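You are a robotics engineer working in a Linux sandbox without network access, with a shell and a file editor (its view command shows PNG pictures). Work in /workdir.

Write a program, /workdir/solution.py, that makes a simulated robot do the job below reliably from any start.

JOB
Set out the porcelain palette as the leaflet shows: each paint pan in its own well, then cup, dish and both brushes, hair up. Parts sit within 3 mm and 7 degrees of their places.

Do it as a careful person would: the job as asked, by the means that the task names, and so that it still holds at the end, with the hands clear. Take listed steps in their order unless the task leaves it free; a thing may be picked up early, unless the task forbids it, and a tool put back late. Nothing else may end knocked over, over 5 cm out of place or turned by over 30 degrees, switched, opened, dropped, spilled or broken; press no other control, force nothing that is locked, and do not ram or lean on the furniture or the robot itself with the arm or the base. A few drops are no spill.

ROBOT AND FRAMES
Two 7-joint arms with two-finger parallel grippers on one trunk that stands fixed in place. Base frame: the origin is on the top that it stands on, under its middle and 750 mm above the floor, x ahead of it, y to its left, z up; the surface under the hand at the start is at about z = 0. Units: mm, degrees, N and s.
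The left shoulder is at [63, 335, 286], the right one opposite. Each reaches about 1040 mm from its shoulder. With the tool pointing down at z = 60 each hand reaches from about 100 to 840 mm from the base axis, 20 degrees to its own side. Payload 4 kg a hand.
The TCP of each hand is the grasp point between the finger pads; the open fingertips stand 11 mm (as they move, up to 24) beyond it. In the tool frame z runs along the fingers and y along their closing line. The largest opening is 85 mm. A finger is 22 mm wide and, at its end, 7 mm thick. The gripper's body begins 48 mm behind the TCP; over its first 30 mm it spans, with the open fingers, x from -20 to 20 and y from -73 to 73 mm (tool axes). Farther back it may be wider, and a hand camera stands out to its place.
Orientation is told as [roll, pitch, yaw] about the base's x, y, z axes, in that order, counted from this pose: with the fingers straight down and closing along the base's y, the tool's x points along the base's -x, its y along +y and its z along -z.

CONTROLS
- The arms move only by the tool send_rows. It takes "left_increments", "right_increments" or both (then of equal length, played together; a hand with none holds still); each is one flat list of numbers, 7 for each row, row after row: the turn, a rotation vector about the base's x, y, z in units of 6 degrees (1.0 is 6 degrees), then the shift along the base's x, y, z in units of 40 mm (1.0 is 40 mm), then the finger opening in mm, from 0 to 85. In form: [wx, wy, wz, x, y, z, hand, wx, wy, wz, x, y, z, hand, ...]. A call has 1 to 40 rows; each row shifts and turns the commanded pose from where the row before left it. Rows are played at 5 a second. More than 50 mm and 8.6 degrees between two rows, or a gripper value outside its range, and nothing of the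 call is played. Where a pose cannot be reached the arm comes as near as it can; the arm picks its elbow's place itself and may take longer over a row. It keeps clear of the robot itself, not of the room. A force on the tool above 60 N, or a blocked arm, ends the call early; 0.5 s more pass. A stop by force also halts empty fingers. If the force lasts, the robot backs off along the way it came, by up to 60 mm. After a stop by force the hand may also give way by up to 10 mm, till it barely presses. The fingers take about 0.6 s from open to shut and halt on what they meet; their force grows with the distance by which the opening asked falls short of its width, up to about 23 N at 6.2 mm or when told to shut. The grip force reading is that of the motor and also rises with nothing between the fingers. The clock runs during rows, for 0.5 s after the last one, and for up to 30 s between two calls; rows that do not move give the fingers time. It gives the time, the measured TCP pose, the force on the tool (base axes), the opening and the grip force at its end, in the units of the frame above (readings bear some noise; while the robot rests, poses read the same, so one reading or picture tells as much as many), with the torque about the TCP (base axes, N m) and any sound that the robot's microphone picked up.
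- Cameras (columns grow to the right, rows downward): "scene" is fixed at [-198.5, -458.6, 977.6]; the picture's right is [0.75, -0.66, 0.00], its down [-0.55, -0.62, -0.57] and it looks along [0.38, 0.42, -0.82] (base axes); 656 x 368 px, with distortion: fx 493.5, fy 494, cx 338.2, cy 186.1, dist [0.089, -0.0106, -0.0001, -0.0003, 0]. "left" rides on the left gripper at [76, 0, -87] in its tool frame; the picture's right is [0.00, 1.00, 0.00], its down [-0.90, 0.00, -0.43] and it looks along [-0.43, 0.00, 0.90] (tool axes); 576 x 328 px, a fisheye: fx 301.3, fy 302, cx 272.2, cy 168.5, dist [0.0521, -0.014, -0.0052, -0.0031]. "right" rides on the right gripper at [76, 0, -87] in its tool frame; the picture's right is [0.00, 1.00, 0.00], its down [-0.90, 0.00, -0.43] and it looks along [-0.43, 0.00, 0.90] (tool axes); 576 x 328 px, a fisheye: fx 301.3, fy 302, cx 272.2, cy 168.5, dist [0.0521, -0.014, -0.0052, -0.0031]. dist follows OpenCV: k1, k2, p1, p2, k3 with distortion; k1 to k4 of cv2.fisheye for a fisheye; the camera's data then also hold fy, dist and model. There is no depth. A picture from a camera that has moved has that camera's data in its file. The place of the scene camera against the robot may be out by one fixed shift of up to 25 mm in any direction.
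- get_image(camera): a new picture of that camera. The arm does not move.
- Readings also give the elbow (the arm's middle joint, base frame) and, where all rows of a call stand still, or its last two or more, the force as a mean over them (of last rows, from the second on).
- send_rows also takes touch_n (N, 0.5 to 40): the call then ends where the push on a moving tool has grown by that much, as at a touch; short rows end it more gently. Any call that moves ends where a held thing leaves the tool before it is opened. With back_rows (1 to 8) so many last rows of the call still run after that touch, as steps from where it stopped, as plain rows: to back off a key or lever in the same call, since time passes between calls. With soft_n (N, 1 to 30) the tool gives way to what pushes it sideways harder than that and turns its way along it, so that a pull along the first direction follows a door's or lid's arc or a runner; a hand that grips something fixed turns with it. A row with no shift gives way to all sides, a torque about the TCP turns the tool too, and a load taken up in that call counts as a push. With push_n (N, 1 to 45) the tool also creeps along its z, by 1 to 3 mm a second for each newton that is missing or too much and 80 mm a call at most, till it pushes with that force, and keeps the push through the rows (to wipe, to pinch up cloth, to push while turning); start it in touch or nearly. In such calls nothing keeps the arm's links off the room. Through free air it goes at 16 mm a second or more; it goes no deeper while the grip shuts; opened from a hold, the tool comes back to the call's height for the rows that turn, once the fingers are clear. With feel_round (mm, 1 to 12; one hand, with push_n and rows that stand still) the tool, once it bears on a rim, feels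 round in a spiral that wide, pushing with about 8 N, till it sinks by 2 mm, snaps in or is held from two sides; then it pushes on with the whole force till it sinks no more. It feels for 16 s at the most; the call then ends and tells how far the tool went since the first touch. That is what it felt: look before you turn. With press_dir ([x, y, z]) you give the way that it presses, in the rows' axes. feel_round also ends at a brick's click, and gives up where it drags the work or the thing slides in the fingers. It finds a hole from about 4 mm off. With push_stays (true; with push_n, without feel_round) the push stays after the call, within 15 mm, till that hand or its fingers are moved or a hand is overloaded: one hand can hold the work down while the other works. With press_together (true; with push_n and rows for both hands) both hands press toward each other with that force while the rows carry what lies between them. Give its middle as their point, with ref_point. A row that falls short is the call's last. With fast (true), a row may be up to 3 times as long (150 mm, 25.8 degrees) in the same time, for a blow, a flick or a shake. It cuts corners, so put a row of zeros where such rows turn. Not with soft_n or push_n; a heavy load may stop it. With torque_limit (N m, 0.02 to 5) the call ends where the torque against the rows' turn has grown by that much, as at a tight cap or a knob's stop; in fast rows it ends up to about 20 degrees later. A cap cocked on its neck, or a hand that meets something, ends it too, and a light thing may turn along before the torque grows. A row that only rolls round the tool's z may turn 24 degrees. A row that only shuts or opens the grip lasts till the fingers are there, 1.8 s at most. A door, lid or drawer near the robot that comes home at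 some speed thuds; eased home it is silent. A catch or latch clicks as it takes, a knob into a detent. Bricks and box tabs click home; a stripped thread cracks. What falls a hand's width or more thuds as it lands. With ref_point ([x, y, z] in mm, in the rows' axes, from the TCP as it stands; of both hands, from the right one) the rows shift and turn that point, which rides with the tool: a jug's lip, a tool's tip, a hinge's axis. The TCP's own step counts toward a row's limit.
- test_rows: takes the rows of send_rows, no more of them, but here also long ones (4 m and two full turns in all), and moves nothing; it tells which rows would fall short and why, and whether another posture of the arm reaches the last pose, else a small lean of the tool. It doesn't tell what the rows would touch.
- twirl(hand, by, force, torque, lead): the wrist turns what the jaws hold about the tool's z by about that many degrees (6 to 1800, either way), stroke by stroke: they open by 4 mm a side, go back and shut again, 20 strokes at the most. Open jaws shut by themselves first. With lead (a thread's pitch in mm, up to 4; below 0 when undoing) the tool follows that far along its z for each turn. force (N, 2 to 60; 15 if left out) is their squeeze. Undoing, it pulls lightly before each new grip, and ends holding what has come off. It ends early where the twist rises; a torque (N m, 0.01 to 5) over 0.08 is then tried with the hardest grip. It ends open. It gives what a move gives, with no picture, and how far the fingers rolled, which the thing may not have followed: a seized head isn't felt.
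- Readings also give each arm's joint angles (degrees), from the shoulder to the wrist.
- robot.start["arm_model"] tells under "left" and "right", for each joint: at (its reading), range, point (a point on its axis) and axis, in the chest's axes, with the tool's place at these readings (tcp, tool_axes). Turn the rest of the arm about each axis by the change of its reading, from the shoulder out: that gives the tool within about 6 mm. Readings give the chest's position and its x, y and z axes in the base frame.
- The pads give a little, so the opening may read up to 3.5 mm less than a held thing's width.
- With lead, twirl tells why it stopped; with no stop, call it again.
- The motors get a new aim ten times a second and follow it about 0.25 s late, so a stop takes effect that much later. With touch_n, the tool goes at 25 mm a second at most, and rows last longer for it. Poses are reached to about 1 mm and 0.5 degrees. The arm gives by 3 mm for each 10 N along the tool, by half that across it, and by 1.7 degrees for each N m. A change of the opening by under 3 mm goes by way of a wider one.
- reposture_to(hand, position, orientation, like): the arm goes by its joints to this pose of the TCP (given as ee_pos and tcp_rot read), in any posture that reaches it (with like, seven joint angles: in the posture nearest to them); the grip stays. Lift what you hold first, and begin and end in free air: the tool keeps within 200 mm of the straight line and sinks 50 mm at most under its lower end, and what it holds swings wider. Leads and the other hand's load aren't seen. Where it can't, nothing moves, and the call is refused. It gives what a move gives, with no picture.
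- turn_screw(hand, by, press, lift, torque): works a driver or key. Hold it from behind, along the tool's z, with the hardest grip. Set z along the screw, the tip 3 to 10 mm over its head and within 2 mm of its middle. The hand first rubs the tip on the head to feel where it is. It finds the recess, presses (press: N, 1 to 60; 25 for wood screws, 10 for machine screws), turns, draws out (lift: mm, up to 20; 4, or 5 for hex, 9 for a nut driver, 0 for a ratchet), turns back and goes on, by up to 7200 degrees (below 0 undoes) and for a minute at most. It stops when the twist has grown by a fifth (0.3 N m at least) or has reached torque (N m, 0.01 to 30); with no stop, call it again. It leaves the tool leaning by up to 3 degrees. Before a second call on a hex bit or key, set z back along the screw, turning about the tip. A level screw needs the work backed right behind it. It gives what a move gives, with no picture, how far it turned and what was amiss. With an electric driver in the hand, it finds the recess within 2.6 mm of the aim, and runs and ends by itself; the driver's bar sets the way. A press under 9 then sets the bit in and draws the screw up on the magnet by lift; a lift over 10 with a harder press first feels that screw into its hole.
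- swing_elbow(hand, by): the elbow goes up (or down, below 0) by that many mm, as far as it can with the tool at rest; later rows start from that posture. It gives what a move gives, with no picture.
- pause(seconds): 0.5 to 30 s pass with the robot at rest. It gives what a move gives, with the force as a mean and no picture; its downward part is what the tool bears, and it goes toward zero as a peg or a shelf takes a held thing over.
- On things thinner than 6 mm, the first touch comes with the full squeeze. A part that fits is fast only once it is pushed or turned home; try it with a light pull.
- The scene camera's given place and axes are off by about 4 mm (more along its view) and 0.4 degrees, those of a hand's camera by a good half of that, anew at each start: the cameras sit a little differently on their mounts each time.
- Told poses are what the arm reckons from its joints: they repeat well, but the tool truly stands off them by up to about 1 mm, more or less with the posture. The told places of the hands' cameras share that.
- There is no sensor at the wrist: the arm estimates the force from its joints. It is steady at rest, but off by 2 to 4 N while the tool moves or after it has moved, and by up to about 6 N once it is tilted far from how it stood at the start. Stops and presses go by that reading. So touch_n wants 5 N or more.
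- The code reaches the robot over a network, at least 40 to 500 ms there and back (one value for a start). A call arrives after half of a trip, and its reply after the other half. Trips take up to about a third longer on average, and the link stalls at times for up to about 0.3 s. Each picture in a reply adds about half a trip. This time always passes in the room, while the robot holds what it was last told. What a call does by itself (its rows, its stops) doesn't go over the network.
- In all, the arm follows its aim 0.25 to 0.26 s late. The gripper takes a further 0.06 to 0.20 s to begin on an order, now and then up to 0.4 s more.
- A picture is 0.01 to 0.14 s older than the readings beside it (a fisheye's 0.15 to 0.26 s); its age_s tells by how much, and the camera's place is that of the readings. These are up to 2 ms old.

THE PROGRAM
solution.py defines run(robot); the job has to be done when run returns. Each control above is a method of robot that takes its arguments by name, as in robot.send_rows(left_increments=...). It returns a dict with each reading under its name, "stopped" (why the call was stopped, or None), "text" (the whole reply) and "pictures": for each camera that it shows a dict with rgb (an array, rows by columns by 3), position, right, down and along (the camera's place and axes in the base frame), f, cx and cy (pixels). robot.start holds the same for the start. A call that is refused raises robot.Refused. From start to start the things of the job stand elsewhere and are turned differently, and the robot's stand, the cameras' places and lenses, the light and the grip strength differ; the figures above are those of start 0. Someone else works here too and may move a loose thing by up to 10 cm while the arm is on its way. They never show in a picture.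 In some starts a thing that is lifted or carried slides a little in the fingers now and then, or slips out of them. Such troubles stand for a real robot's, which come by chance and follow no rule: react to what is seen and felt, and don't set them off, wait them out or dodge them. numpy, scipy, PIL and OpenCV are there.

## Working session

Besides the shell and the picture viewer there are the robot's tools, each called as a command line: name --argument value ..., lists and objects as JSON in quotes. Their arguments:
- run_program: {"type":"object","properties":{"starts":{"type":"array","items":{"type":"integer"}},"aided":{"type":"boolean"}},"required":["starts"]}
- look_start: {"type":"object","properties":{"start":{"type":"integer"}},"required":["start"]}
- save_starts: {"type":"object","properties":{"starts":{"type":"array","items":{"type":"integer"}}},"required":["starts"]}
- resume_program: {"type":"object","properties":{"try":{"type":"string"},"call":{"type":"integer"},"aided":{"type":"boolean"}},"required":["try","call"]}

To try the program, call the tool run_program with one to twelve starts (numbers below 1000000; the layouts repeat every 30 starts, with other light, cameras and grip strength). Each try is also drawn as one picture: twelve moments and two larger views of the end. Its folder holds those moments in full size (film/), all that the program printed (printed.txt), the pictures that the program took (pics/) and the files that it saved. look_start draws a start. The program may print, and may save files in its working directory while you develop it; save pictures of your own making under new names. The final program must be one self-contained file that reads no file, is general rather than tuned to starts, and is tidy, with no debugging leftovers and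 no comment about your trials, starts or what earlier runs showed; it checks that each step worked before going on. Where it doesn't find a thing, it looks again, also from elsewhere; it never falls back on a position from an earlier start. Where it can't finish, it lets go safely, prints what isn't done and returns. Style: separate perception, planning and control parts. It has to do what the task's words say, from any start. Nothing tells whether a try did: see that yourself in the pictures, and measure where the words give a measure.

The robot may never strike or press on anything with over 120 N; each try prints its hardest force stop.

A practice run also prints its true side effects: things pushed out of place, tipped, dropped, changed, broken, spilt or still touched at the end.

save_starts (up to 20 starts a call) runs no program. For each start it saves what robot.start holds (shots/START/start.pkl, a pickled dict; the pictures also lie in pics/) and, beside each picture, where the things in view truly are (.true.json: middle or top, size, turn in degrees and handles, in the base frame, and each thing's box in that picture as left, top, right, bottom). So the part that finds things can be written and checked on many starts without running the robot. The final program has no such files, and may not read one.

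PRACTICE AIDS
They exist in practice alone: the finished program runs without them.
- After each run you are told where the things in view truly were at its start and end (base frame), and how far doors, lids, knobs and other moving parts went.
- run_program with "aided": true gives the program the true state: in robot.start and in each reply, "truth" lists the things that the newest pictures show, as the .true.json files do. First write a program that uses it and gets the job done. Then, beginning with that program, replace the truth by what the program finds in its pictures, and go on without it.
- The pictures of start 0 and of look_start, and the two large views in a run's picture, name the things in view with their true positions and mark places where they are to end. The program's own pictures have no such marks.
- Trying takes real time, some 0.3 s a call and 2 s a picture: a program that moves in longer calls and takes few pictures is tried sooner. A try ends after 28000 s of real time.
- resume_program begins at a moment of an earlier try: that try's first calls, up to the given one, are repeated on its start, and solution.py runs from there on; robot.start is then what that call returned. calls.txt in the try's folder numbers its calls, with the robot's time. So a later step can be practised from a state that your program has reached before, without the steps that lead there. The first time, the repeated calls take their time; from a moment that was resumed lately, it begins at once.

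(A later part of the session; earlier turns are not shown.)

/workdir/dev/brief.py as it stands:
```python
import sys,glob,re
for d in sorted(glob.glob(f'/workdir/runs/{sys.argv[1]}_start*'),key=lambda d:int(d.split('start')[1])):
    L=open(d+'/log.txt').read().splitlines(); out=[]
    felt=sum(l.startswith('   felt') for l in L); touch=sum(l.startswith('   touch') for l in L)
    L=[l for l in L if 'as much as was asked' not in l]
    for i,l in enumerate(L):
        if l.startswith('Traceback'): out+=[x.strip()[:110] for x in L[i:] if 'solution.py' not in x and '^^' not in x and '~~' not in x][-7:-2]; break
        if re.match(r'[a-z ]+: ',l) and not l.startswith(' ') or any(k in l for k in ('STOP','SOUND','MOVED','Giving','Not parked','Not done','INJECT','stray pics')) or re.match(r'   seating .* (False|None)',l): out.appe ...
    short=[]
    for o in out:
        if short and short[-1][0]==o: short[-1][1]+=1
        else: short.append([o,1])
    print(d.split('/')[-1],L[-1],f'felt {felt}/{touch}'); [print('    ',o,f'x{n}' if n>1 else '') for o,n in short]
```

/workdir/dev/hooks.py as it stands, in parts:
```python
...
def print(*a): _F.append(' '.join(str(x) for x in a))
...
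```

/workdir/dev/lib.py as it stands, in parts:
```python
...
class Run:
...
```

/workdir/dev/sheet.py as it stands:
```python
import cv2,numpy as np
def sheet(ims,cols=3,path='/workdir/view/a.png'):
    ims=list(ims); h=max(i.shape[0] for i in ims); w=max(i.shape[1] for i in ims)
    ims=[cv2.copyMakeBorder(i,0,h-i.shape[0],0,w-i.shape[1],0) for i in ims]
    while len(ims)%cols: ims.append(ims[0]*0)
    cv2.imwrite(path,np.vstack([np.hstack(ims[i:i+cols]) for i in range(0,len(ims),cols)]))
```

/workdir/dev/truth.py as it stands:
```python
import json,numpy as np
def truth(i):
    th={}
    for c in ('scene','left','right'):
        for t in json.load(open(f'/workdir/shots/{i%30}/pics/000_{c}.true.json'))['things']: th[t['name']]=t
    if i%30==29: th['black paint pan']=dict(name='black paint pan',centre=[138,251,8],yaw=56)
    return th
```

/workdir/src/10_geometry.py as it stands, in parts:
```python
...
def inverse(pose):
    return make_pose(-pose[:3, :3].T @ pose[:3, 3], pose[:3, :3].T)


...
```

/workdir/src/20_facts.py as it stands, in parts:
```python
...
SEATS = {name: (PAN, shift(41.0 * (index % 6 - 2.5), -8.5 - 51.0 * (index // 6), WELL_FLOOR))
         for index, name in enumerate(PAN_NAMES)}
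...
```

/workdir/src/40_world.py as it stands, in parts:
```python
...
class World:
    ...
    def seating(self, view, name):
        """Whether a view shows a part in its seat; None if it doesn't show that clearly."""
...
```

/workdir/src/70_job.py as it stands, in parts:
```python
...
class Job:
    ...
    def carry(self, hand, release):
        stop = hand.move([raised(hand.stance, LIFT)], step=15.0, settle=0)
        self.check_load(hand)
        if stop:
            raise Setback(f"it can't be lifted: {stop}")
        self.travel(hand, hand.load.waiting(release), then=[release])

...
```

run_program --starts '[30,31,32,34,35,37,38,39,40,42,43,44]' --aided true

```text
start 30: the program ran to its end; ended at 708 s after 438 calls; force stops 0; side effects: none; picture: runs/025_start30/film.png
truly, at the start (base frame, mm): porcelain palette middle [374.0, -24.0, 23.0], turned 75.0 degrees; yellow paint pan middle [134.0, -196.0, 8.0], turned -58.0 degrees; orange paint pan middle [180.0, 78.0, 8.0], turned 158.0 degrees; red paint pan middle [224.0, -80.0, 8.0], turned 33.0 degrees; pink paint pan middle [434.0, 258.0, 8.0], turned 6.0 degrees; purple paint pan middle [272.0, 207.0, 8.0], turned -92.0 degrees; blue paint pan middle [357.0, -258.0, 8.0], turned -115.0 degrees; teal paint pan middle [396.0, 193.0, 8.0], turned 62.0 degrees; green paint pan middle [443.0, -467.0, 8.0], turned 114.0 degrees; ochre paint pan middle [224.0, -169.0, 8.0], turned 96.0 degrees; brown paint pan middle [439.0, -212.0, 8.0], turned 144.0 degrees; grey paint pan middle [449.0, 154.0, 8.0], turned 91.0 degrees; black paint pan middle [76.0, 241.0, 8.0], turned -14.0 degrees; water cup middle [431.0, 393.0, 25.0], turned 83.0 degrees; mixing dish middle [326.0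, 269.0, 10.0], turned 39.0 degrees; red mop brush middle [360.0, -406.0, 20.0], turned -98.0 degrees
truly, at the end (base frame, mm): porcelain palette middle [380.0, 5.0, 23.0], turned 76.0 degrees; yellow paint pan middle [363.0, -97.0, 17.0], turned -104.0 degrees; orange paint pan middle [372.0, -57.0, 17.0], turned 75.0 degrees; red paint pan middle [382.0, -17.0, 17.0], turned 76.0 degrees; pink paint pan middle [393.0, 23.0, 17.0], turned 75.0 degrees; purple paint pan middle [403.0, 62.0, 17.0], turned -104.0 degrees; blue paint pan middle [413.0, 102.0, 17.0], turned -104.0 degrees; teal paint pan middle [412.0, -109.0, 17.0], turned 75.0 degrees; green paint pan middle [422.0, -69.0, 17.0], turned 76.0 degrees; ochre paint pan middle [432.0, -30.0, 17.0], turned 76.0 degrees; brown paint pan middle [442.0, 10.0, 17.0], turned 76.0 degrees; grey paint pan middle [452.0, 50.0, 17.0], turned 75.0 degrees; black paint pan middle [462.0, 90.0, 17.0], turned 76.0 degrees; water cup middle [307.0, -72.0, 35.0], turned 83.0 degrees; mixing dish middle [325.0, 0.0, 20.0], turned 76.0 degrees; red mop brush middle [343.0, 72.0, 105.0], turned -106.0 degrees

start 31: the program ran to its end; ended at 628 s after 398 calls; force stops 0; side effects: none; picture: runs/025_start31/film.png
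truly, at the start (base frame, mm): porcelain palette middle [387.0, 159.0, 23.0], turned 88.0 degrees; yellow paint pan middle [347.0, -239.0, 8.0], turned -150.0 degrees; orange paint pan middle [251.0, 259.0, 8.0], turned -137.0 degrees; red paint pan middle [246.0, 120.0, 8.0], turned 25.0 degrees; pink paint pan middle [216.0, 422.0, 8.0], turned -36.0 degrees; purple paint pan middle [430.0, 578.0, 8.0], turned 10.0 degrees; blue paint pan middle [174.0, -28.0, 8.0], turned 172.0 degrees; teal paint pan middle [191.0, 204.0, 8.0], turned -159.0 degrees; green paint pan middle [220.0, -22.0, 8.0], turned -84.0 degrees; ochre paint pan middle [309.0, -112.0, 8.0], turned -120.0 degrees; brown paint pan middle [366.0, -84.0, 8.0], turned -125.0 degrees; grey paint pan middle [351.0, 460.0, 8.0], turned 5.0 degrees; black paint pan middle [472.0, 353.0, 8.0], turned 167.0 degrees; water cup middle [585.0, 498.0, 25.0], turned 74.0 degrees; mixing dish middle [374.0, 384.0, 10.0], turned 41.0 degrees; red mop brush middle [477.0, -236.0, 20.0], turned -81.0 degrees
truly, at the end (base frame, mm): porcelain palette middle [387.0, 159.0, 23.0], turned 88.0 degrees; yellow paint pan middle [392.0, 57.0, 17.0], turned -92.0 degrees; orange paint pan middle [394.0, 98.0, 17.0], turned -91.0 degrees; red paint pan middle [395.0, 139.0, 17.0], turned -92.0 degrees; pink paint pan middle [396.0, 180.0, 17.0], turned -92.0 degrees; purple paint pan middle [397.0, 221.0, 17.0], turned -92.0 degrees; blue paint pan middle [398.0, 262.0, 17.0], turned -92.0 degrees; teal paint pan middle [443.0, 55.0, 17.0], turned 89.0 degrees; green paint pan middle [445.0, 97.0, 17.0], turned -92.0 degrees; ochre paint pan middle [446.0, 138.0, 17.0], turned -92.0 degrees; brown paint pan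 middle [447.0, 178.0, 17.0], turned -92.0 degrees; grey paint pan middle [448.0, 219.0, 17.0], turned -91.0 degrees; black paint pan middle [449.0, 260.0, 17.0], turned 88.0 degrees; water cup middle [333.0, 69.0, 35.0], turned 72.0 degrees; mixing dish middle [335.0, 143.0, 20.0], turned -2.0 degrees; red mop brush middle [337.0, 217.0, 105.0], turned -88.0 degrees

start 32: the program ran to its end; ended at 673 s after 405 calls; force stops 0; side effects: none; picture: runs/025_start32/film.png
truly, at the start (base frame, mm): porcelain palette middle [377.0, 69.0, 23.0], turned -89.0 degrees; yellow paint pan middle [329.0, -145.0, 8.0], turned 16.0 degrees; orange paint pan middle [437.0, 410.0, 8.0], turned 81.0 degrees; red paint pan middle [271.0, -122.0, 8.0], turned 19.0 degrees; pink paint pan middle [327.0, 264.0, 8.0], turned 25.0 degrees; purple paint pan middle [118.0, 191.0, 8.0], turned -104.0 degrees; blue paint pan middle [254.0, 107.0, 8.0], turned 4.0 degrees; teal paint pan middle [214.0, 184.0, 8.0], turned -34.0 degrees; green paint pan middle [126.0, -146.0, 8.0], turned 74.0 degrees; ochre paint pan middle [438.0, -169.0, 8.0], turned 20.0 degrees; brown paint pan middle [349.0, -447.0, 8.0], turned 74.0 degrees; grey paint pan middle [351.0, 416.0, 8.0], turned -33.0 degrees; black paint pan middle [193.0, 116.0, 8.0], turned -42.0 degrees; water cup middle [408.0, 250.0, 25.0], turned 112.0 degrees; mixing dish middle [426.0, 544.0, 10.0], turned 171.0 degrees; red mop brush middle [243.0, -321.0, 20.0], turned -80.0 degrees
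truly, at the end (base frame, mm): porcelain palette middle [377.0, 69.0, 23.0], turned -89.0 degrees; yellow paint pan middle [367.0, 171.0, 17.0], turned 91.0 degrees; orange paint pan middle [368.0, 130.0, 17.0], turned 90.0 degrees; red paint pan middle [368.0, 89.0, 17.0], turned 91.0 degrees; pink paint pan middle [368.0, 48.0, 17.0], turned -89.0 degrees; purple paint pan middle [369.0, 7.0, 17.0], turned -89.0 degrees; blue paint pan middle [370.0, -34.0, 17.0], turned -89.0 degrees; teal paint pan middle [316.0, 171.0, 17.0], turned -89.0 degrees; green paint pan middle [317.0, 130.0, 17.0], turned 90.0 degrees; ochre paint pan middle [317.0, 89.0, 17.0], turned 91.0 degrees; brown paint pan middle [317.0, 48.0, 17.0], turned 91.0 degrees; grey paint pan middle [318.0, 6.0, 17.0], turned -89.0 degrees; black paint pan middle [319.0, -35.0, 17.0], turned -89.0 degrees; water cup middle [427.0, 161.0, 35.0], turned 113.0 degrees; mixing dish middle [429.0, 88.0, 20.0], turned 91.0 degrees; red mop brush middle [429.0, 14.0, 105.0], turned -134.0 degrees

start 34: the program ran to its end; ended at 781 s after 484 calls; force stops 0; side effects: none; picture: runs/025_start34/film.png
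truly, at the start (base frame, mm): porcelain palette middle [309.0, -25.0, 23.0], turned 21.0 degrees; yellow paint pan middle [443.0, -380.0, 8.0], turned 69.0 degrees; orange paint pan middle [242.0, 139.0, 8.0], turned -153.0 degrees; red paint pan middle [350.0, -203.0, 8.0], turned 177.0 degrees; pink paint pan middle [375.0, 218.0, 8.0], turned -82.0 degrees; purple paint pan middle [447.0, 283.0, 8.0], turned -176.0 degrees; blue paint pan middle [274.0, -262.0, 8.0], turned 60.0 degrees; teal paint pan middle [350.0, 362.0, 8.0], turned 46.0 degrees; green paint pan middle [505.0, -359.0, 8.0], turned 129.0 degrees; ochre paint pan middle [191.0, -226.0, 8.0], turned -45.0 degrees; brown paint pan middle [433.0, -225.0, 8.0], turned -124.0 degrees; grey paint pan middle [411.0, 167.0, 8.0], turned 67.0 degrees; black paint pan middle [298.0, 291.0, 8.0], turned 24.0 degrees; water cup middle [558.0, 301.0, 25.0], turned 15.0 degrees; mixing dish middle [306.0, 206.0, 10.0], turned 64.0 degrees; red mop brush middle [308.0, -386.0, 20.0], turned -98.0 degrees
truly, at the end (base frame, mm): porcelain palette middle [309.0, -25.0, 23.0], turned 21.0 degrees; yellow paint pan middle [216.0, -70.0, 17.0], turned -159.0 degrees; orange paint pan middle [254.0, -55.0, 17.0], turned -159.0 degrees; red paint pan middle [292.0, -40.0, 17.0], turned -159.0 degrees; pink paint pan middle [331.0, -26.0, 17.0], turned -159.0 degrees; purple paint pan middle [369.0, -12.0, 17.0], turned -159.0 degrees; blue paint pan middle [407.0, 3.0, 17.0], turned 21.0 degrees; teal paint pan middle [234.0, -117.0, 17.0], turned 21.0 degrees; green paint pan middle [272.0, -102.0, 17.0], turned -160.0 degrees; ochre paint pan middle [310.0, -88.0, 17.0], turned 21.0 degrees; brown paint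 pan middle [349.0, -73.0, 17.0], turned -159.0 degrees; grey paint pan middle [387.0, -59.0, 17.0], turned 21.0 degrees; black paint pan middle [425.0, -45.0, 17.0], turned 21.0 degrees; water cup middle [204.0, -10.0, 35.0], turned 21.0 degrees; mixing dish middle [273.0, 17.0, 20.0], turned 21.0 degrees; red mop brush middle [344.0, 45.0, 105.0], turned -120.0 degrees

start 35: the program ran to its end; ended at 802 s after 417 calls; force stops 0; side effects: none; picture: runs/025_start35/film.png
truly, at the start (base frame, mm): porcelain palette middle [370.0, -140.0, 23.0], turned -90.0 degrees; yellow paint pan middle [422.0, -337.0, 8.0], turned 107.0 degrees; orange paint pan middle [434.0, 206.0, 8.0], turned 144.0 degrees; red paint pan middle [541.0, -418.0, 8.0], turned -44.0 degrees; pink paint pan middle [146.0, -99.0, 8.0], turned -129.0 degrees; purple paint pan middle [493.0, 169.0, 8.0], turned -120.0 degrees; blue paint pan middle [490.0, -129.0, 8.0], turned -47.0 degrees; teal paint pan middle [371.0, 207.0, 8.0], turned 44.0 degrees; green paint pan middle [496.0, -247.0, 8.0], turned -172.0 degrees; ochre paint pan middle [172.0, -426.0, 8.0], turned 60.0 degrees; brown paint pan middle [219.0, -263.0, 8.0], turned -144.0 degrees; grey paint pan middle [447.0, 120.0, 8.0], turned 60.0 degrees; black paint pan middle [224.0, 281.0, 8.0], turned 55.0 degrees; water cup middle [136.0, 165.0, 25.0], turned 163.0 degrees; mixing dish middle [226.0, 40.0, 10.0], turned -45.0 degrees; red mop brush middle [330.0, -525.0, 20.0], turned -94.0 degrees
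truly, at the end (base frame, mm): porcelain palette middle [370.0, -140.0, 23.0], turned -90.0 degrees; yellow paint pan middle [361.0, -37.0, 17.0], turned 90.0 degrees; orange paint pan middle [361.0, -79.0, 17.0], turned 90.0 degrees; red paint pan middle [361.0, -119.0, 17.0], turned 90.0 degrees; pink paint pan middle [361.0, -160.0, 17.0], turned -90.0 degrees; purple paint pan middle [361.0, -201.0, 17.0], turned -90.0 degrees; blue paint pan middle [361.0, -242.0, 17.0], turned -90.0 degrees; teal paint pan middle [310.0, -38.0, 17.0], turned 89.0 degrees; green paint pan middle [310.0, -78.0, 17.0], turned -90.0 degrees; ochre paint pan middle [310.0, -120.0, 17.0], turned 90.0 degrees; brown paint pan middle [310.0, -161.0, 17.0], turned -90.0 degrees; grey paint pan middle [310.0, -202.0, 17.0], turned 90.0 degrees; black paint pan middle [310.0, -242.0, 17.0], turned 90.0 degrees; water cup middle [420.0, -49.0, 35.0], turned 163.0 degrees; mixing dish middle [420.0, -122.0, 20.0], turned -90.0 degrees; red mop brush middle [422.0, -199.0, 105.0], turned -165.0 degrees

start 37: the program ran to its end; ended at 972 s after 523 calls; force stops 0; side effects: none; picture: runs/025_start37/film.png
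truly, at the start (base frame, mm): porcelain palette middle [381.0, 100.0, 23.0], turned -10.0 degrees; yellow paint pan middle [498.0, -49.0, 8.0], turned 171.0 degrees; orange paint pan middle [199.0, 477.0, 8.0], turned -158.0 degrees; red paint pan middle [240.0, -134.0, 8.0], turned -3.0 degrees; pink paint pan middle [201.0, -28.0, 8.0], turned -139.0 degrees; purple paint pan middle [408.0, 509.0, 8.0], turned -41.0 degrees; blue paint pan middle [419.0, -203.0, 8.0], turned 95.0 degrees; teal paint pan middle [401.0, 271.0, 8.0], turned -98.0 degrees; green paint pan middle [389.0, -70.0, 8.0], turned 43.0 degrees; ochre paint pan middle [319.0, -53.0, 8.0], turned -133.0 degrees; brown paint pan middle [446.0, -149.0, 8.0], turned -2.0 degrees; grey paint pan middle [557.0, 426.0, 8.0], turned 27.0 degrees; black paint pan middle [353.0, 301.0, 8.0], turned 21.0 degrees; water cup middle [209.0, 356.0, 25.0], turned 2.0 degrees; mixing dish middle [544.0, 334.0, 10.0], turned -173.0 degrees; red mop brush middle [298.0, -264.0, 20.0], turned -86.0 degrees
truly, at the end (base frame, mm): porcelain palette middle [381.0, 100.0, 23.0], turned -10.0 degrees; yellow paint pan middle [279.0, 109.0, 17.0], turned 170.0 degrees; orange paint pan middle [319.0, 102.0, 17.0], turned 170.0 degrees; red paint pan middle [360.0, 95.0, 17.0], turned -10.0 degrees; pink paint pan middle [400.0, 88.0, 17.0], turned 170.0 degrees; purple paint pan middle [440.0, 81.0, 17.0], turned -10.0 degrees; blue paint pan middle [481.0, 74.0, 17.0], turned 170.0 degrees; teal paint pan middle [270.0, 59.0, 17.0], turned 170.0 degrees; green paint pan middle [311.0, 52.0, 17.0], turned -10.0 degrees; ochre paint pan middle [351.0, 45.0, 17.0], turned 170.0 degrees; brown paint pan middle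 [392.0, 38.0, 17.0], turned -10.0 degrees; grey paint pan middle [432.0, 31.0, 17.0], turned -10.0 degrees; black paint pan middle [472.0, 24.0, 17.0], turned -10.0 degrees; water cup middle [300.0, 165.0, 35.0], turned 7.0 degrees; mixing dish middle [372.0, 154.0, 20.0], turned -100.0 degrees; red mop brush middle [445.0, 142.0, 105.0], turned -104.0 degrees

start 38: the program ran to its end; ended at 779 s after 494 calls; force stops 0; side effects: none; picture: runs/025_start38/film.png
truly, at the start (base frame, mm): porcelain palette middle [350.0, 2.0, 23.0], turned -80.0 degrees; yellow paint pan middle [125.0, -47.0, 8.0], turned -175.0 degrees; orange paint pan middle [251.0, 249.0, 8.0], turned 55.0 degrees; red paint pan middle [266.0, -199.0, 8.0], turned 0.0 degrees; pink paint pan middle [446.0, 206.0, 8.0], turned -160.0 degrees; purple paint pan middle [262.0, 303.0, 8.0], turned 39.0 degrees; blue paint pan middle [182.0, -125.0, 8.0], turned 65.0 degrees; teal paint pan middle [202.0, 59.0, 8.0], turned -8.0 degrees; green paint pan middle [177.0, -47.0, 8.0], turned 55.0 degrees; ochre paint pan middle [104.0, 29.0, 8.0], turned -69.0 degrees; brown paint pan middle [315.0, -200.0, 8.0], turned -170.0 degrees; grey paint pan middle [166.0, 136.0, 8.0], turned 8.0 degrees; black paint pan middle [111.0, 239.0, 8.0], turned 158.0 degrees; water cup middle [511.0, 347.0, 25.0], turned 58.0 degrees; mixing dish middle [262.0, 422.0, 10.0], turned 109.0 degrees; red mop brush middle [277.0, -353.0, 20.0], turned -84.0 degrees
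truly, at the end (base frame, mm): porcelain palette middle [350.0, 2.0, 23.0], turned -80.0 degrees; yellow paint pan middle [323.0, 101.0, 17.0], turned -80.0 degrees; orange paint pan middle [331.0, 61.0, 17.0], turned 100.0 degrees; red paint pan middle [338.0, 20.0, 17.0], turned 100.0 degrees; pink paint pan middle [345.0, -20.0, 17.0], turned -80.0 degrees; purple paint pan middle [352.0, -60.0, 17.0], turned -80.0 degrees; blue paint pan middle [359.0, -101.0, 17.0], turned 100.0 degrees; teal paint pan middle [273.0, 92.0, 17.0], turned -80.0 degrees; green paint pan middle [281.0, 52.0, 17.0], turned 100.0 degrees; ochre paint pan middle [288.0, 11.0, 17.0], turned -80.0 degrees; brown paint pan middle [295.0, -29.0, 17.0], turned -80.0 degrees; grey paint pan middle [302.0, -69.0, 17.0], turned -80.0 degrees; black paint pan middle [309.0, -109.0, 17.0], turned 100.0 degrees; water cup middle [384.0, 101.0, 35.0], turned 53.0 degrees; mixing dish middle [397.0, 28.0, 20.0], turned 10.0 degrees; red mop brush middle [410.0, -44.0, 105.0], turned -150.0 degrees

start 39: the program ran to its end; ended at 862 s after 480 calls; force stops 0; side effects: none; picture: runs/025_start39/film.png
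truly, at the start (base frame, mm): porcelain palette middle [331.0, 35.0, 23.0], turned -90.0 degrees; yellow paint pan middle [199.0, -358.0, 8.0], turned -9.0 degrees; orange paint pan middle [322.0, 451.0, 8.0], turned 55.0 degrees; red paint pan middle [348.0, -161.0, 8.0], turned 146.0 degrees; pink paint pan middle [247.0, 252.0, 8.0], turned 126.0 degrees; purple paint pan middle [185.0, 458.0, 8.0], turned 68.0 degrees; blue paint pan middle [109.0, -2.0, 8.0], turned 84.0 degrees; teal paint pan middle [266.0, 310.0, 8.0], turned 145.0 degrees; green paint pan middle [223.0, -126.0, 8.0], turned 81.0 degrees; ochre paint pan middle [140.0, -56.0, 8.0], turned -132.0 degrees; brown paint pan middle [364.0, -222.0, 8.0], turned -55.0 degrees; grey paint pan middle [431.0, 273.0, 8.0], turned -162.0 degrees; black paint pan middle [453.0, 126.0, 8.0], turned 88.0 degrees; water cup middle [365.0, 306.0, 25.0], turned 32.0 degrees; mixing dish middle [180.0, 71.0, 10.0], turned -68.0 degrees; red mop brush middle [348.0, -357.0, 20.0], turned -102.0 degrees
truly, at the end (base frame, mm): porcelain palette middle [331.0, 35.0, 23.0], turned -90.0 degrees; yellow paint pan middle [323.0, 138.0, 17.0], turned -90.0 degrees; orange paint pan middle [322.0, 97.0, 17.0], turned 90.0 degrees; red paint pan middle [322.0, 55.0, 17.0], turned 90.0 degrees; pink paint pan middle [323.0, 14.0, 17.0], turned 90.0 degrees; purple paint pan middle [322.0, -27.0, 17.0], turned -90.0 degrees; blue paint pan middle [323.0, -67.0, 17.0], turned 90.0 degrees; teal paint pan middle [271.0, 137.0, 17.0], turned 90.0 degrees; green paint pan middle [272.0, 96.0, 17.0], turned 90.0 degrees; ochre paint pan middle [271.0, 56.0, 17.0], turned -91.0 degrees; brown paint pan middle [272.0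, 14.0, 17.0], turned -90.0 degrees; grey paint pan middle [271.0, -27.0, 17.0], turned -91.0 degrees; black paint pan middle [271.0, -68.0, 17.0], turned 90.0 degrees; water cup middle [383.0, 126.0, 35.0], turned 32.0 degrees; mixing dish middle [382.0, 52.0, 20.0], turned -90.0 degrees; red mop brush middle [383.0, -24.0, 105.0], turned -150.0 degrees

start 40: the program ran to its end; ended at 699 s after 444 calls; force stops 0; side effects: none; picture: runs/025_start40/film.png
truly, at the start (base frame, mm): porcelain palette middle [381.0, 136.0, 23.0], turned -175.0 degrees; yellow paint pan middle [381.0, -72.0, 8.0], turned 73.0 degrees; orange paint pan middle [171.0, 270.0, 8.0], turned 138.0 degrees; red paint pan middle [445.0, 5.0, 8.0], turned 108.0 degrees; pink paint pan middle [202.0, 170.0, 8.0], turned 118.0 degrees; purple paint pan middle [192.0, 218.0, 8.0], turned 82.0 degrees; blue paint pan middle [483.0, -134.0, 8.0], turned -125.0 degrees; teal paint pan middle [266.0, 467.0, 8.0], turned 111.0 degrees; green paint pan middle [273.0, -177.0, 8.0], turned 89.0 degrees; ochre paint pan middle [282.0, -114.0, 8.0], turned -71.0 degrees; brown paint pan middle [387.0, -17.0, 8.0], turned -26.0 degrees; grey paint pan middle [408.0, 349.0, 8.0], turned 55.0 degrees; black paint pan middle [390.0, 455.0, 8.0], turned 108.0 degrees; water cup middle [440.0, 524.0, 25.0], turned -56.0 degrees; mixing dish middle [476.0, 337.0, 10.0], turned 175.0 degrees; red mop brush middle [487.0, -294.0, 20.0], turned -70.0 degrees
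truly, at the end (base frame, mm): porcelain palette middle [381.0, 136.0, 23.0], turned -175.0 degrees; yellow paint pan middle [482.0, 153.0, 17.0], turned 5.0 degrees; orange paint pan middle [442.0, 150.0, 17.0], turned -175.0 degrees; red paint pan middle [401.0, 146.0, 17.0], turned -175.0 degrees; pink paint pan middle [360.0, 142.0, 17.0], turned -175.0 degrees; purple paint pan middle [319.0, 138.0, 17.0], turned 5.0 degrees; blue paint pan middle [278.0, 136.0, 17.0], turned -175.0 degrees; teal paint pan middle [478.0, 204.0, 17.0], turned 5.0 degrees; green paint pan middle [437.0, 200.0, 17.0], turned 5.0 degrees; ochre paint pan middle [397.0, 197.0, 17.0], turned 5.0 degrees; brown paint pan middle [356.0, 193.0, 17.0], turned 5.0 degrees; grey paint pan middle [315.0, 190.0, 17.0], turned 5.0 degrees; black paint pan middle [274.0, 186.0, 17.0], turned 5.0 degrees; water cup middle [477.0, 92.0, 35.0], turned -51.0 degrees; mixing dish middle [403.0, 86.0, 20.0], turned -175.0 degrees; red mop brush middle [330.0, 79.0, 105.0], turned -105.0 degrees

start 42: the program ran to its end; ended at 855 s after 511 calls; force stops 0; side effects: none; picture: runs/025_start42/film.png
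truly, at the start (base frame, mm): porcelain palette middle [215.0, 34.0, 23.0], turned -178.0 degrees; yellow paint pan middle [447.0, 103.0, 8.0], turned 25.0 degrees; orange paint pan middle [180.0, 227.0, 8.0], turned -165.0 degrees; red paint pan middle [260.0, -127.0, 8.0], turned -49.0 degrees; pink paint pan middle [463.0, 515.0, 8.0], turned 76.0 degrees; purple paint pan middle [469.0, 230.0, 8.0], turned 173.0 degrees; blue paint pan middle [394.0, 199.0, 8.0], turned 36.0 degrees; teal paint pan middle [296.0, 393.0, 8.0], turned -18.0 degrees; green paint pan middle [316.0, -338.0, 8.0], turned -126.0 degrees; ochre paint pan middle [169.0, -117.0, 8.0], turned 148.0 degrees; brown paint pan middle [418.0, -111.0, 8.0], turned -142.0 degrees; grey paint pan middle [395.0, 140.0, 8.0], turned 17.0 degrees; black paint pan middle [390.0, 436.0, 8.0], turned 74.0 degrees; water cup middle [577.0, 328.0, 25.0], turned 129.0 degrees; mixing dish middle [389.0, 290.0, 10.0], turned 113.0 degrees; red mop brush middle [370.0, -246.0, 20.0], turned -109.0 degrees
truly, at the end (base frame, mm): porcelain palette middle [215.0, 34.0, 23.0], turned -178.0 degrees; yellow paint pan middle [317.0, 46.0, 17.0], turned 3.0 degrees; orange paint pan middle [276.0, 45.0, 17.0], turned -177.0 degrees; red paint pan middle [235.0, 43.0, 17.0], turned 3.0 degrees; pink paint pan middle [194.0, 41.0, 17.0], turned 2.0 degrees; purple paint pan middle [153.0, 40.0, 17.0], turned -178.0 degrees; blue paint pan middle [112.0, 38.0, 17.0], turned 2.0 degrees; teal paint pan middle [315.0, 97.0, 17.0], turned 2.0 degrees; green paint pan middle [274.0, 95.0, 17.0], turned 3.0 degrees; ochre paint pan middle [233.0, 94.0, 17.0], turned -178.0 degrees; brown paint pan middle [193.0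, 92.0, 17.0], turned -178.0 degrees; grey paint pan middle [151.0, 91.0, 17.0], turned 3.0 degrees; black paint pan middle [110.0, 89.0, 17.0], turned 2.0 degrees; water cup middle [309.0, -14.0, 35.0], turned 92.0 degrees; mixing dish middle [235.0, -17.0, 20.0], turned 92.0 degrees; red mop brush middle [164.0, -21.0, 105.0], turned -134.0 degrees

start 43: the program ran to its end; ended at 999 s after 522 calls; force stops 0; side effects: none; picture: runs/025_start43/film.png
truly, at the start (base frame, mm): porcelain palette middle [189.0, -160.0, 23.0], turned 177.0 degrees; yellow paint pan middle [390.0, -356.0, 8.0], turned -54.0 degrees; orange paint pan middle [330.0, -20.0, 8.0], turned -67.0 degrees; red paint pan middle [232.0, -492.0, 8.0], turned -121.0 degrees; pink paint pan middle [463.0, -138.0, 8.0], turned -3.0 degrees; purple paint pan middle [116.0, 40.0, 8.0], turned 69.0 degrees; blue paint pan middle [478.0, -206.0, 8.0], turned 108.0 degrees; teal paint pan middle [420.0, 108.0, 8.0], turned 130.0 degrees; green paint pan middle [199.0, -394.0, 8.0], turned 81.0 degrees; ochre paint pan middle [297.0, -399.0, 8.0], turned -101.0 degrees; brown paint pan middle [373.0, -272.0, 8.0], turned -82.0 degrees; grey paint pan middle [471.0, -61.0, 8.0], turned -95.0 degrees; black paint pan middle [371.0, 223.0, 8.0], turned -7.0 degrees; water cup middle [344.0, 70.0, 25.0], turned 159.0 degrees; mixing dish middle [164.0, 173.0, 10.0], turned 79.0 degrees; red mop brush middle [446.0, -496.0, 20.0], turned -80.0 degrees
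truly, at the end (base frame, mm): porcelain palette middle [189.0, -160.0, 23.0], turned 177.0 degrees; yellow paint pan middle [292.0, -157.0, 17.0], turned -3.0 degrees; orange paint pan middle [251.0, -155.0, 17.0], turned -3.0 degrees; red paint pan middle [210.0, -153.0, 17.0], turned -3.0 degrees; pink paint pan middle [169.0, -151.0, 17.0], turned -3.0 degrees; purple paint pan middle [128.0, -149.0, 17.0], turned -3.0 degrees; blue paint pan middle [87.0, -147.0, 17.0], turned 177.0 degrees; teal paint pan middle [295.0, -106.0, 17.0], turned 177.0 degrees; green paint pan middle [254.0, -104.0, 17.0], turned 177.0 degrees; ochre paint pan middle [213.0, -102.0, 17.0], turned -3.0 degrees; brown paint pan middle [172.0, -100.0, 17.0], turned -3.0 degrees; grey paint pan middle [131.0, -98.0, 17.0], turned 177.0 degrees; black paint pan middle [90.0, -96.0, 17.0], turned -3.0 degrees; water cup middle [278.0, -217.0, 35.0], turned 162.0 degrees; mixing dish middle [205.0, -213.0, 20.0], turned 87.0 degrees; red mop brush middle [129.0, -207.0, 105.0], turned 120.0 degrees

start 44: the program ran to its end; ended at 776 s after 431 calls; force stops 0; side effects: none; picture: runs/025_start44/film.png
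truly, at the start (base frame, mm): porcelain palette middle [387.0, 34.0, 23.0], turned -114.0 degrees; yellow paint pan middle [413.0, -448.0, 8.0], turned 49.0 degrees; orange paint pan middle [283.0, 263.0, 8.0], turned 41.0 degrees; red paint pan middle [201.0, -32.0, 8.0], turned -21.0 degrees; pink paint pan middle [147.0, 282.0, 8.0], turned 162.0 degrees; purple paint pan middle [265.0, 364.0, 8.0], turned 53.0 degrees; blue paint pan middle [471.0, -227.0, 8.0], turned -32.0 degrees; teal paint pan middle [134.0, 156.0, 8.0], turned -152.0 degrees; green paint pan middle [218.0, -179.0, 8.0], turned 157.0 degrees; ochre paint pan middle [194.0, 71.0, 8.0], turned 123.0 degrees; brown paint pan middle [372.0, -343.0, 8.0], turned 126.0 degrees; grey paint pan middle [400.0, 406.0, 8.0], turned 15.0 degrees; black paint pan middle [188.0, 220.0, 8.0], turned -57.0 degrees; water cup middle [392.0, 254.0, 25.0], turned 119.0 degrees; mixing dish middle [510.0, 309.0, 10.0], turned 67.0 degrees; red mop brush middle [250.0, -350.0, 20.0], turned -69.0 degrees
truly, at the end (base frame, mm): porcelain palette middle [387.0, 34.0, 23.0], turned -114.0 degrees; yellow paint pan middle [421.0, 132.0, 17.0], turned 66.0 degrees; orange paint pan middle [404.0, 94.0, 17.0], turned 66.0 degrees; red paint pan middle [388.0, 57.0, 17.0], turned 66.0 degrees; pink paint pan middle [371.0, 19.0, 17.0], turned -114.0 degrees; purple paint pan middle [355.0, -18.0, 17.0], turned 66.0 degrees; blue paint pan middle [338.0, -56.0, 17.0], turned -114.0 degrees; teal paint pan middle [374.0, 152.0, 17.0], turned -114.0 degrees; green paint pan middle [358.0, 115.0, 17.0], turned -114.0 degrees; ochre paint pan middle [341.0, 77.0, 17.0], turned 67.0 degrees; brown paint pan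 middle [324.0, 40.0, 17.0], turned 66.0 degrees; grey paint pan middle [308.0, 2.0, 17.0], turned 66.0 degrees; black paint pan middle [291.0, -35.0, 17.0], turned -113.0 degrees; water cup middle [472.0, 98.0, 35.0], turned 126.0 degrees; mixing dish middle [442.0, 30.0, 20.0], turned 66.0 degrees; red mop brush middle [410.0, -39.0, 105.0], turned -150.0 degrees
```

```bash
cd /workdir && python3 dev/brief.py 025 | grep -v "seating .* pic"; grep -H supports runs/025_start30/log.txt; for d in runs/025*; do echo $d $(grep -c "seating.*False" $d/log.txt) $(grep "seating black brush" $d/log.txt | awk '{print $4}' | tr '\n' ' '); done
```

```text
025_start30 END 707.8 16 cpu 35 felt 0/16
     MOVED pic 12 porcelain palette [374.0, -24.0, 23.0] 75.0 -> [380.0, 5.0, 23.0] 76.0 0 
025_start31 END 627.8 16 cpu 31 felt 0/16
025_start32 END 673.1 16 cpu 31 felt 0/16
025_start34 END 781.0 16 cpu 39 felt 0/16
025_start35 END 801.5 16 cpu 35 felt 0/16
025_start37 END 971.5 16 cpu 44 felt 2/17
     yellow pan: it doesn't go into its seat 
025_start38 END 779.5 16 cpu 41 felt 0/16
     green pan: the fingers closed to 0.0 mm 
     MOVED pic 50 green paint pan [177.0, -47.0, 8.0] 55.0 -> [97.0, -61.0, 8.0] 49.0 0 
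     stray pics [50, 51, 52] False share 0.03 true ([97.0, -61.0, 8.0], 0) 
025_start39 END 861.6 16 cpu 37 felt 1/17
     yellow pan: the fingers closed to 0.0 mm 
     MOVED pic 20 yellow paint pan [199.0, -358.0, 8.0] -9.0 -> [167.0, -275.0, 8.0] -10.0 0 
     stray pics [20, 21, 22] False share 0.05 true ([167.0, -275.0, 8.0], 0) 
     black brush: it doesn't go into its seat 
     black brush: it has shifted in the fingers 
025_start40 END 698.6 16 cpu 34 felt 0/16
     teal pan: the fingers closed to 0.0 mm 
     MOVED pic 44 teal paint pan [266.0, 467.0, 8.0] 111.0 -> [195.0, 528.0, 8.0] 107.0 0 
     stray pics [44, 45, 46] False share 0.06 true ([195.0, 528.0, 8.0], 0) 
     red brush: it isn't where it was seen 
025_start42 END 855.3 16 cpu 42 felt 0/16
     STOP left 555.2 stopped in row 5 (left hand): the held thing left the tool; the commanded pose is now the measured one [577.5 327.9 101.8  59.7   0.1] 0.0 
     cup: it slipped from the fingers 
     stray pics [83, 84, 85] False share 0.72 true ([595.0, 319.0, 25.0], 0) 
025_start43 END 998.5 16 cpu 43 felt 0/16
     MOVED pic 25 water cup [344.0, 70.0, 25.0] 159.0 -> [289.0, 115.0, 25.0] 165.0 0 
     cup: it isn't where it was seen 
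025_start44 END 775.7 16 cpu 35 felt 0/16
     green pan: the fingers closed to 0.0 mm 
     MOVED pic 52 green paint pan [218.0, -179.0, 8.0] 157.0 -> [215.0, -94.0, 8.0] 157.0 0 
     stray pics [52, 53, 54] False share 0.0 true ([215.0, -94.0, 8.0], 0) 
runs/025_start30/log.txt:   supports [0.49 0.92 0.99 0.98]
runs/025_start30/log.txt:   supports [0.92 0.98 0.97 0.93]
runs/025_start30/log.txt:   supports [0.98 0.97 0.98 0.99]
runs/025_start30 3 True True
runs/025_start31 0 True True
runs/025_start32 5 True True
runs/025_start34 25 True True
runs/025_start35 16 True True
runs/025_start37 14 True False None True True True
runs/025_start38 20 True True
runs/025_start39 14 True True
runs/025_start40 1 True True
runs/025_start42 17 True True
runs/025_start43 19 True True
runs/025_start44 6 True True
```

```bash
cd /workdir && awk '/^yellow pan [0-9]/,/^orange pan [0-9]/' runs/025_start37/log.txt | cut -c1-200; echo; awk '/^black brush [0-9]/,/^review/' runs/025_start39/log.txt | cut -c1-200; cat > dev/t_x.py <<'EOF'
from lib import *
import os
for d in sorted(glob.glob('/workdir/runs/01[45]_start*')+glob.glob('/workdir/runs/02[35]_start*')):
    r=Run(os.path.basename(d)); out=[]
    for name,key in (('red brush','red'),('black brush','black')):
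        seq=[]
        for n,e in r.looks.items():
            for t in e[6] or ():
                if key in t['name'] and 'brush' in t['name'] and t['centre'][2]>100 and t['centre'][2]<107 and e[3]>20:
                    off=carry(inverse(r.room[2]@SEATS[name][1]),t['centre'])[:2]
                    seq.append((n,round(float(np.linalg.norm(off)),1),t['tilt']))
        out.append(seq[:1]+seq[-1:])
    print(os.path.basename(d),*out)
EOF
cd dev; python3 t_x.py
```

```text
yellow pan 141.2
   pick left [499.27 -48.61  31.5  -98.65   0.  ] 43.0 pic 23 j3 4.3
   gripped pic 24 w 21.2 d [-0.1  -0.02  0.06] [ 0.    0.01 -0.  ] 22 24 true-est [ 0.53  0.16 -0.06] tilt 0
   over seat pic 25 w 21.2 d [-0.    0.06 -0.33] [-0.    0.02  0.  ] 9 24 true-est [ 0.27 -0.24 -0.23] tilt 0
   pal 71 118 71 118 [-0.01 -0.67 -0.04  0.01  0.01  0.07]
   touch [ 0.4  -0.61  6.4  -0.16 -0.18]
   over seat pic 26 w 21.2 d [-0.01 -0.07  0.55] [ 0.    0.09 -0.01] 24 24 true-est [ 0.33  0.04 -0.68] tilt 0
   again [ 0.16 -0.08  6.2   0.44  0.11]
   felt [2.16 1.92 6.2  0.34 0.01] stopped in row 3 (left hand): the force on the tool changed by as much
   over seat pic 27 w 20.7 d [-0.02 -0.   -0.12] [ 0.    0.03 -0.  ] 22 24 true-est [-0.13 -0.07 -0.36] tilt 0
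yellow pan: it doesn't go into its seat
   pick right [500.   -47.57  31.5   81.87   0.  ] 43.0 pic 28 j3 -35.7
   gripped pic 29 w 21.2 d [-0.04 -0.02 -0.07] [-0.   -0.02  0.  ] 16 24 true-est [-0.39  0.23  0.07] tilt 0
   over seat pic 30 w 21.2 d [0.02 0.   0.16] [-0.   -0.04  0.01] 20 24 true-est [-0.61 -0.09 -0.29] tilt 0
   pal 76 273 76 273 None
   over seat pic 32 w 20.7 d [ 0.02 -0.02 -0.03] [-0.   -0.01  0.  ] 22 24 true-est [-0.95  0.15  0.44] tilt 0
   pal 288 312 288 312 [-0.05 -0.06  0.1   0.03 -0.05  0.02]
   touch [-0.32  0.25  0.02 -0.01  0.01]
   placed pic 33 (array([ 0.32, -0.63,  7.5 ]), 0)
   seating yellow pan True pic 33 37 40 [ 0.16  0.41  0.2   0.03 -0.07 -0.14]
orange pan 255.5

black brush 677.8
   unwind right [110. -28.  59.  75.  27. 117. -41.] [ 16.  -3.  14.  73.   1. 109.  -2.]
   pick right [ 345.96 -305.14   35.25  -12.17  -45.  ] 30.0 pic 95 j3 3.8
   gripped pic 96 w 8.0 d [-0.5   0.01  0.42] [-0.    0.01  0.  ] 9 10
   over seat pic 97 w 8.0 d [-0.  0. -0.] [-0.  0.  0.] 0 10
   pal 32 43 32 43 [ 0.49  0.37 -0.03 -0.    0.01  0.01]
   touch [-0.59  0.84 -5.04 -0.03 -0.19]
black brush: it doesn't go into its seat
   pick right [ 341.34 -303.19   36.78  -12.29  -30.  ] 30.0 pic 98 j3 -13.6
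   gripped pic 99 w 8.0 d [-0.2  -0.    0.11] [-0.  0.  0.] 5 10
   over seat pic 100 w 8.0 d [ 0.21  0.42 -1.89] [-0.  0.  0.] 9 10
black brush: it has shifted in the fingers
   pick right [ 341.93 -302.     36.78  -12.33  -30.  ] 30.0 pic 101 j3 -17.7
   gripped pic 102 w 8.0 d [-0.41 -0.    0.23] [ 0.  0. -0.] 5 10
   over seat pic 103 w 8.0 d [ 0.8  -0.11 -1.22] [-0. -0.  0.] 10 10
   pal 197 224 194 217 [-0.58 -1.1   0.   -0.02  0.04  0.13]
   touch [-0.11 -0.78 32.38 -0.06 -0.2 ]
   felt [-1.01  2.32  1.78  0.24  1.6 ] stopped in row 2 (right hand): it sank and bears again, or is held fro
   placed pic 104 None
   seating black brush True pic 104 49 54 [-0.18  0.2  -0.12 -0.1  -0.05  0.  ]
review 828.0
014_start60 [(88, 3.2, 2), (92, 3.2, 2)] []
014_start61 [(85, 1.1, 0), (89, 1.1, 0)] []
014_start62 [(132, 1.1, 0), (139, 1.1, 0)] []
014_start63 [(92, 2.2, 2), (99, 2.2, 2)] []
014_start64 [(94, 0.8, 0), (110, 0.8, 0)] []
014_start65 [(88, 0.3, 0), (92, 0.3, 0)] []
014_start66 [(103, 1.2, 0), (125, 1.2, 0)] []
014_start67 [(89, 0.2, 0), (96, 0.2, 0)] []
014_start68 [(89, 0.1, 0), (93, 0.1, 0)] []
014_start69 [(101, 1.2, 2), (105, 1.2, 2)] []
014_start70 [(117, 1.4, 1), (130, 1.4, 0)] []
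014_start71 [(86, 3.6, 2), (90, 3.6, 2)] []
015_start72 [(96, 1.0, 0), (105, 1.0, 0)] []
015_start73 [(108, 3.3, 2), (120, 3.3, 2)] []
015_start74 [(84, 1.8, 0), (88, 1.8, 0)] []
015_start75 [(92, 1.3, 0), (96, 1.3, 0)] []
015_start76 [(89, 1.0, 0), (93, 1.0, 0)] []
015_start77 [(89, 0.8, 0), (93, 0.8, 0)] []
015_start78 [(108, 1.4, 0), (121, 1.4, 0)] []
015_start79 [(87, 3.5, 2), (91, 3.5, 2)] []
015_start80 [(86, 0.4, 0), (90, 0.4, 0)] []
015_start81 [(97, 0.1, 0), (101, 0.1, 0)] []
015_start82 [(85, 0.3, 0), (89, 0.3, 0)] []
015_start92 [(85, 0.4, 0), (89, 0.4, 0)] []
023_start82 [(95, 0.7, 1), (103, 0.7, 0)] []
023_start93 [(86, 2.9, 2), (91, 2.9, 2)] []
023_start95 [(85, 0.9, 0), (90, 0.9, 0)] []
023_start96 [(100, 1.0, 0), (111, 1.0, 0)] []
025_start30 [(97, 0.8, 0), (102, 0.8, 0)] []
025_start31 [(85, 0.8, 0), (90, 0.8, 0)] []
025_start32 [(88, 1.0, 0), (93, 1.0, 0)] []
025_start34 [(105, 2.1, 2), (119, 2.1, 2)] []
025_start35 [(89, 3.4, 2), (97, 3.4, 2)] []
025_start37 [(119, 1.9, 0), (127, 1.9, 0)] []
025_start38 [(112, 0.6, 0), (117, 0.6, 0)] []
025_start39 [(95, 3.1, 2), (106, 3.1, 2)] []
025_start40 [(91, 0.8, 0), (98, 0.8, 0)] []
025_start42 [(114, 2.9, 2), (124, 2.9, 2)] []
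025_start43 [(106, 2.2, 2), (116, 2.2, 2)] []
025_start44 [(93, 3.1, 2), (98, 3.1, 2)] []
```

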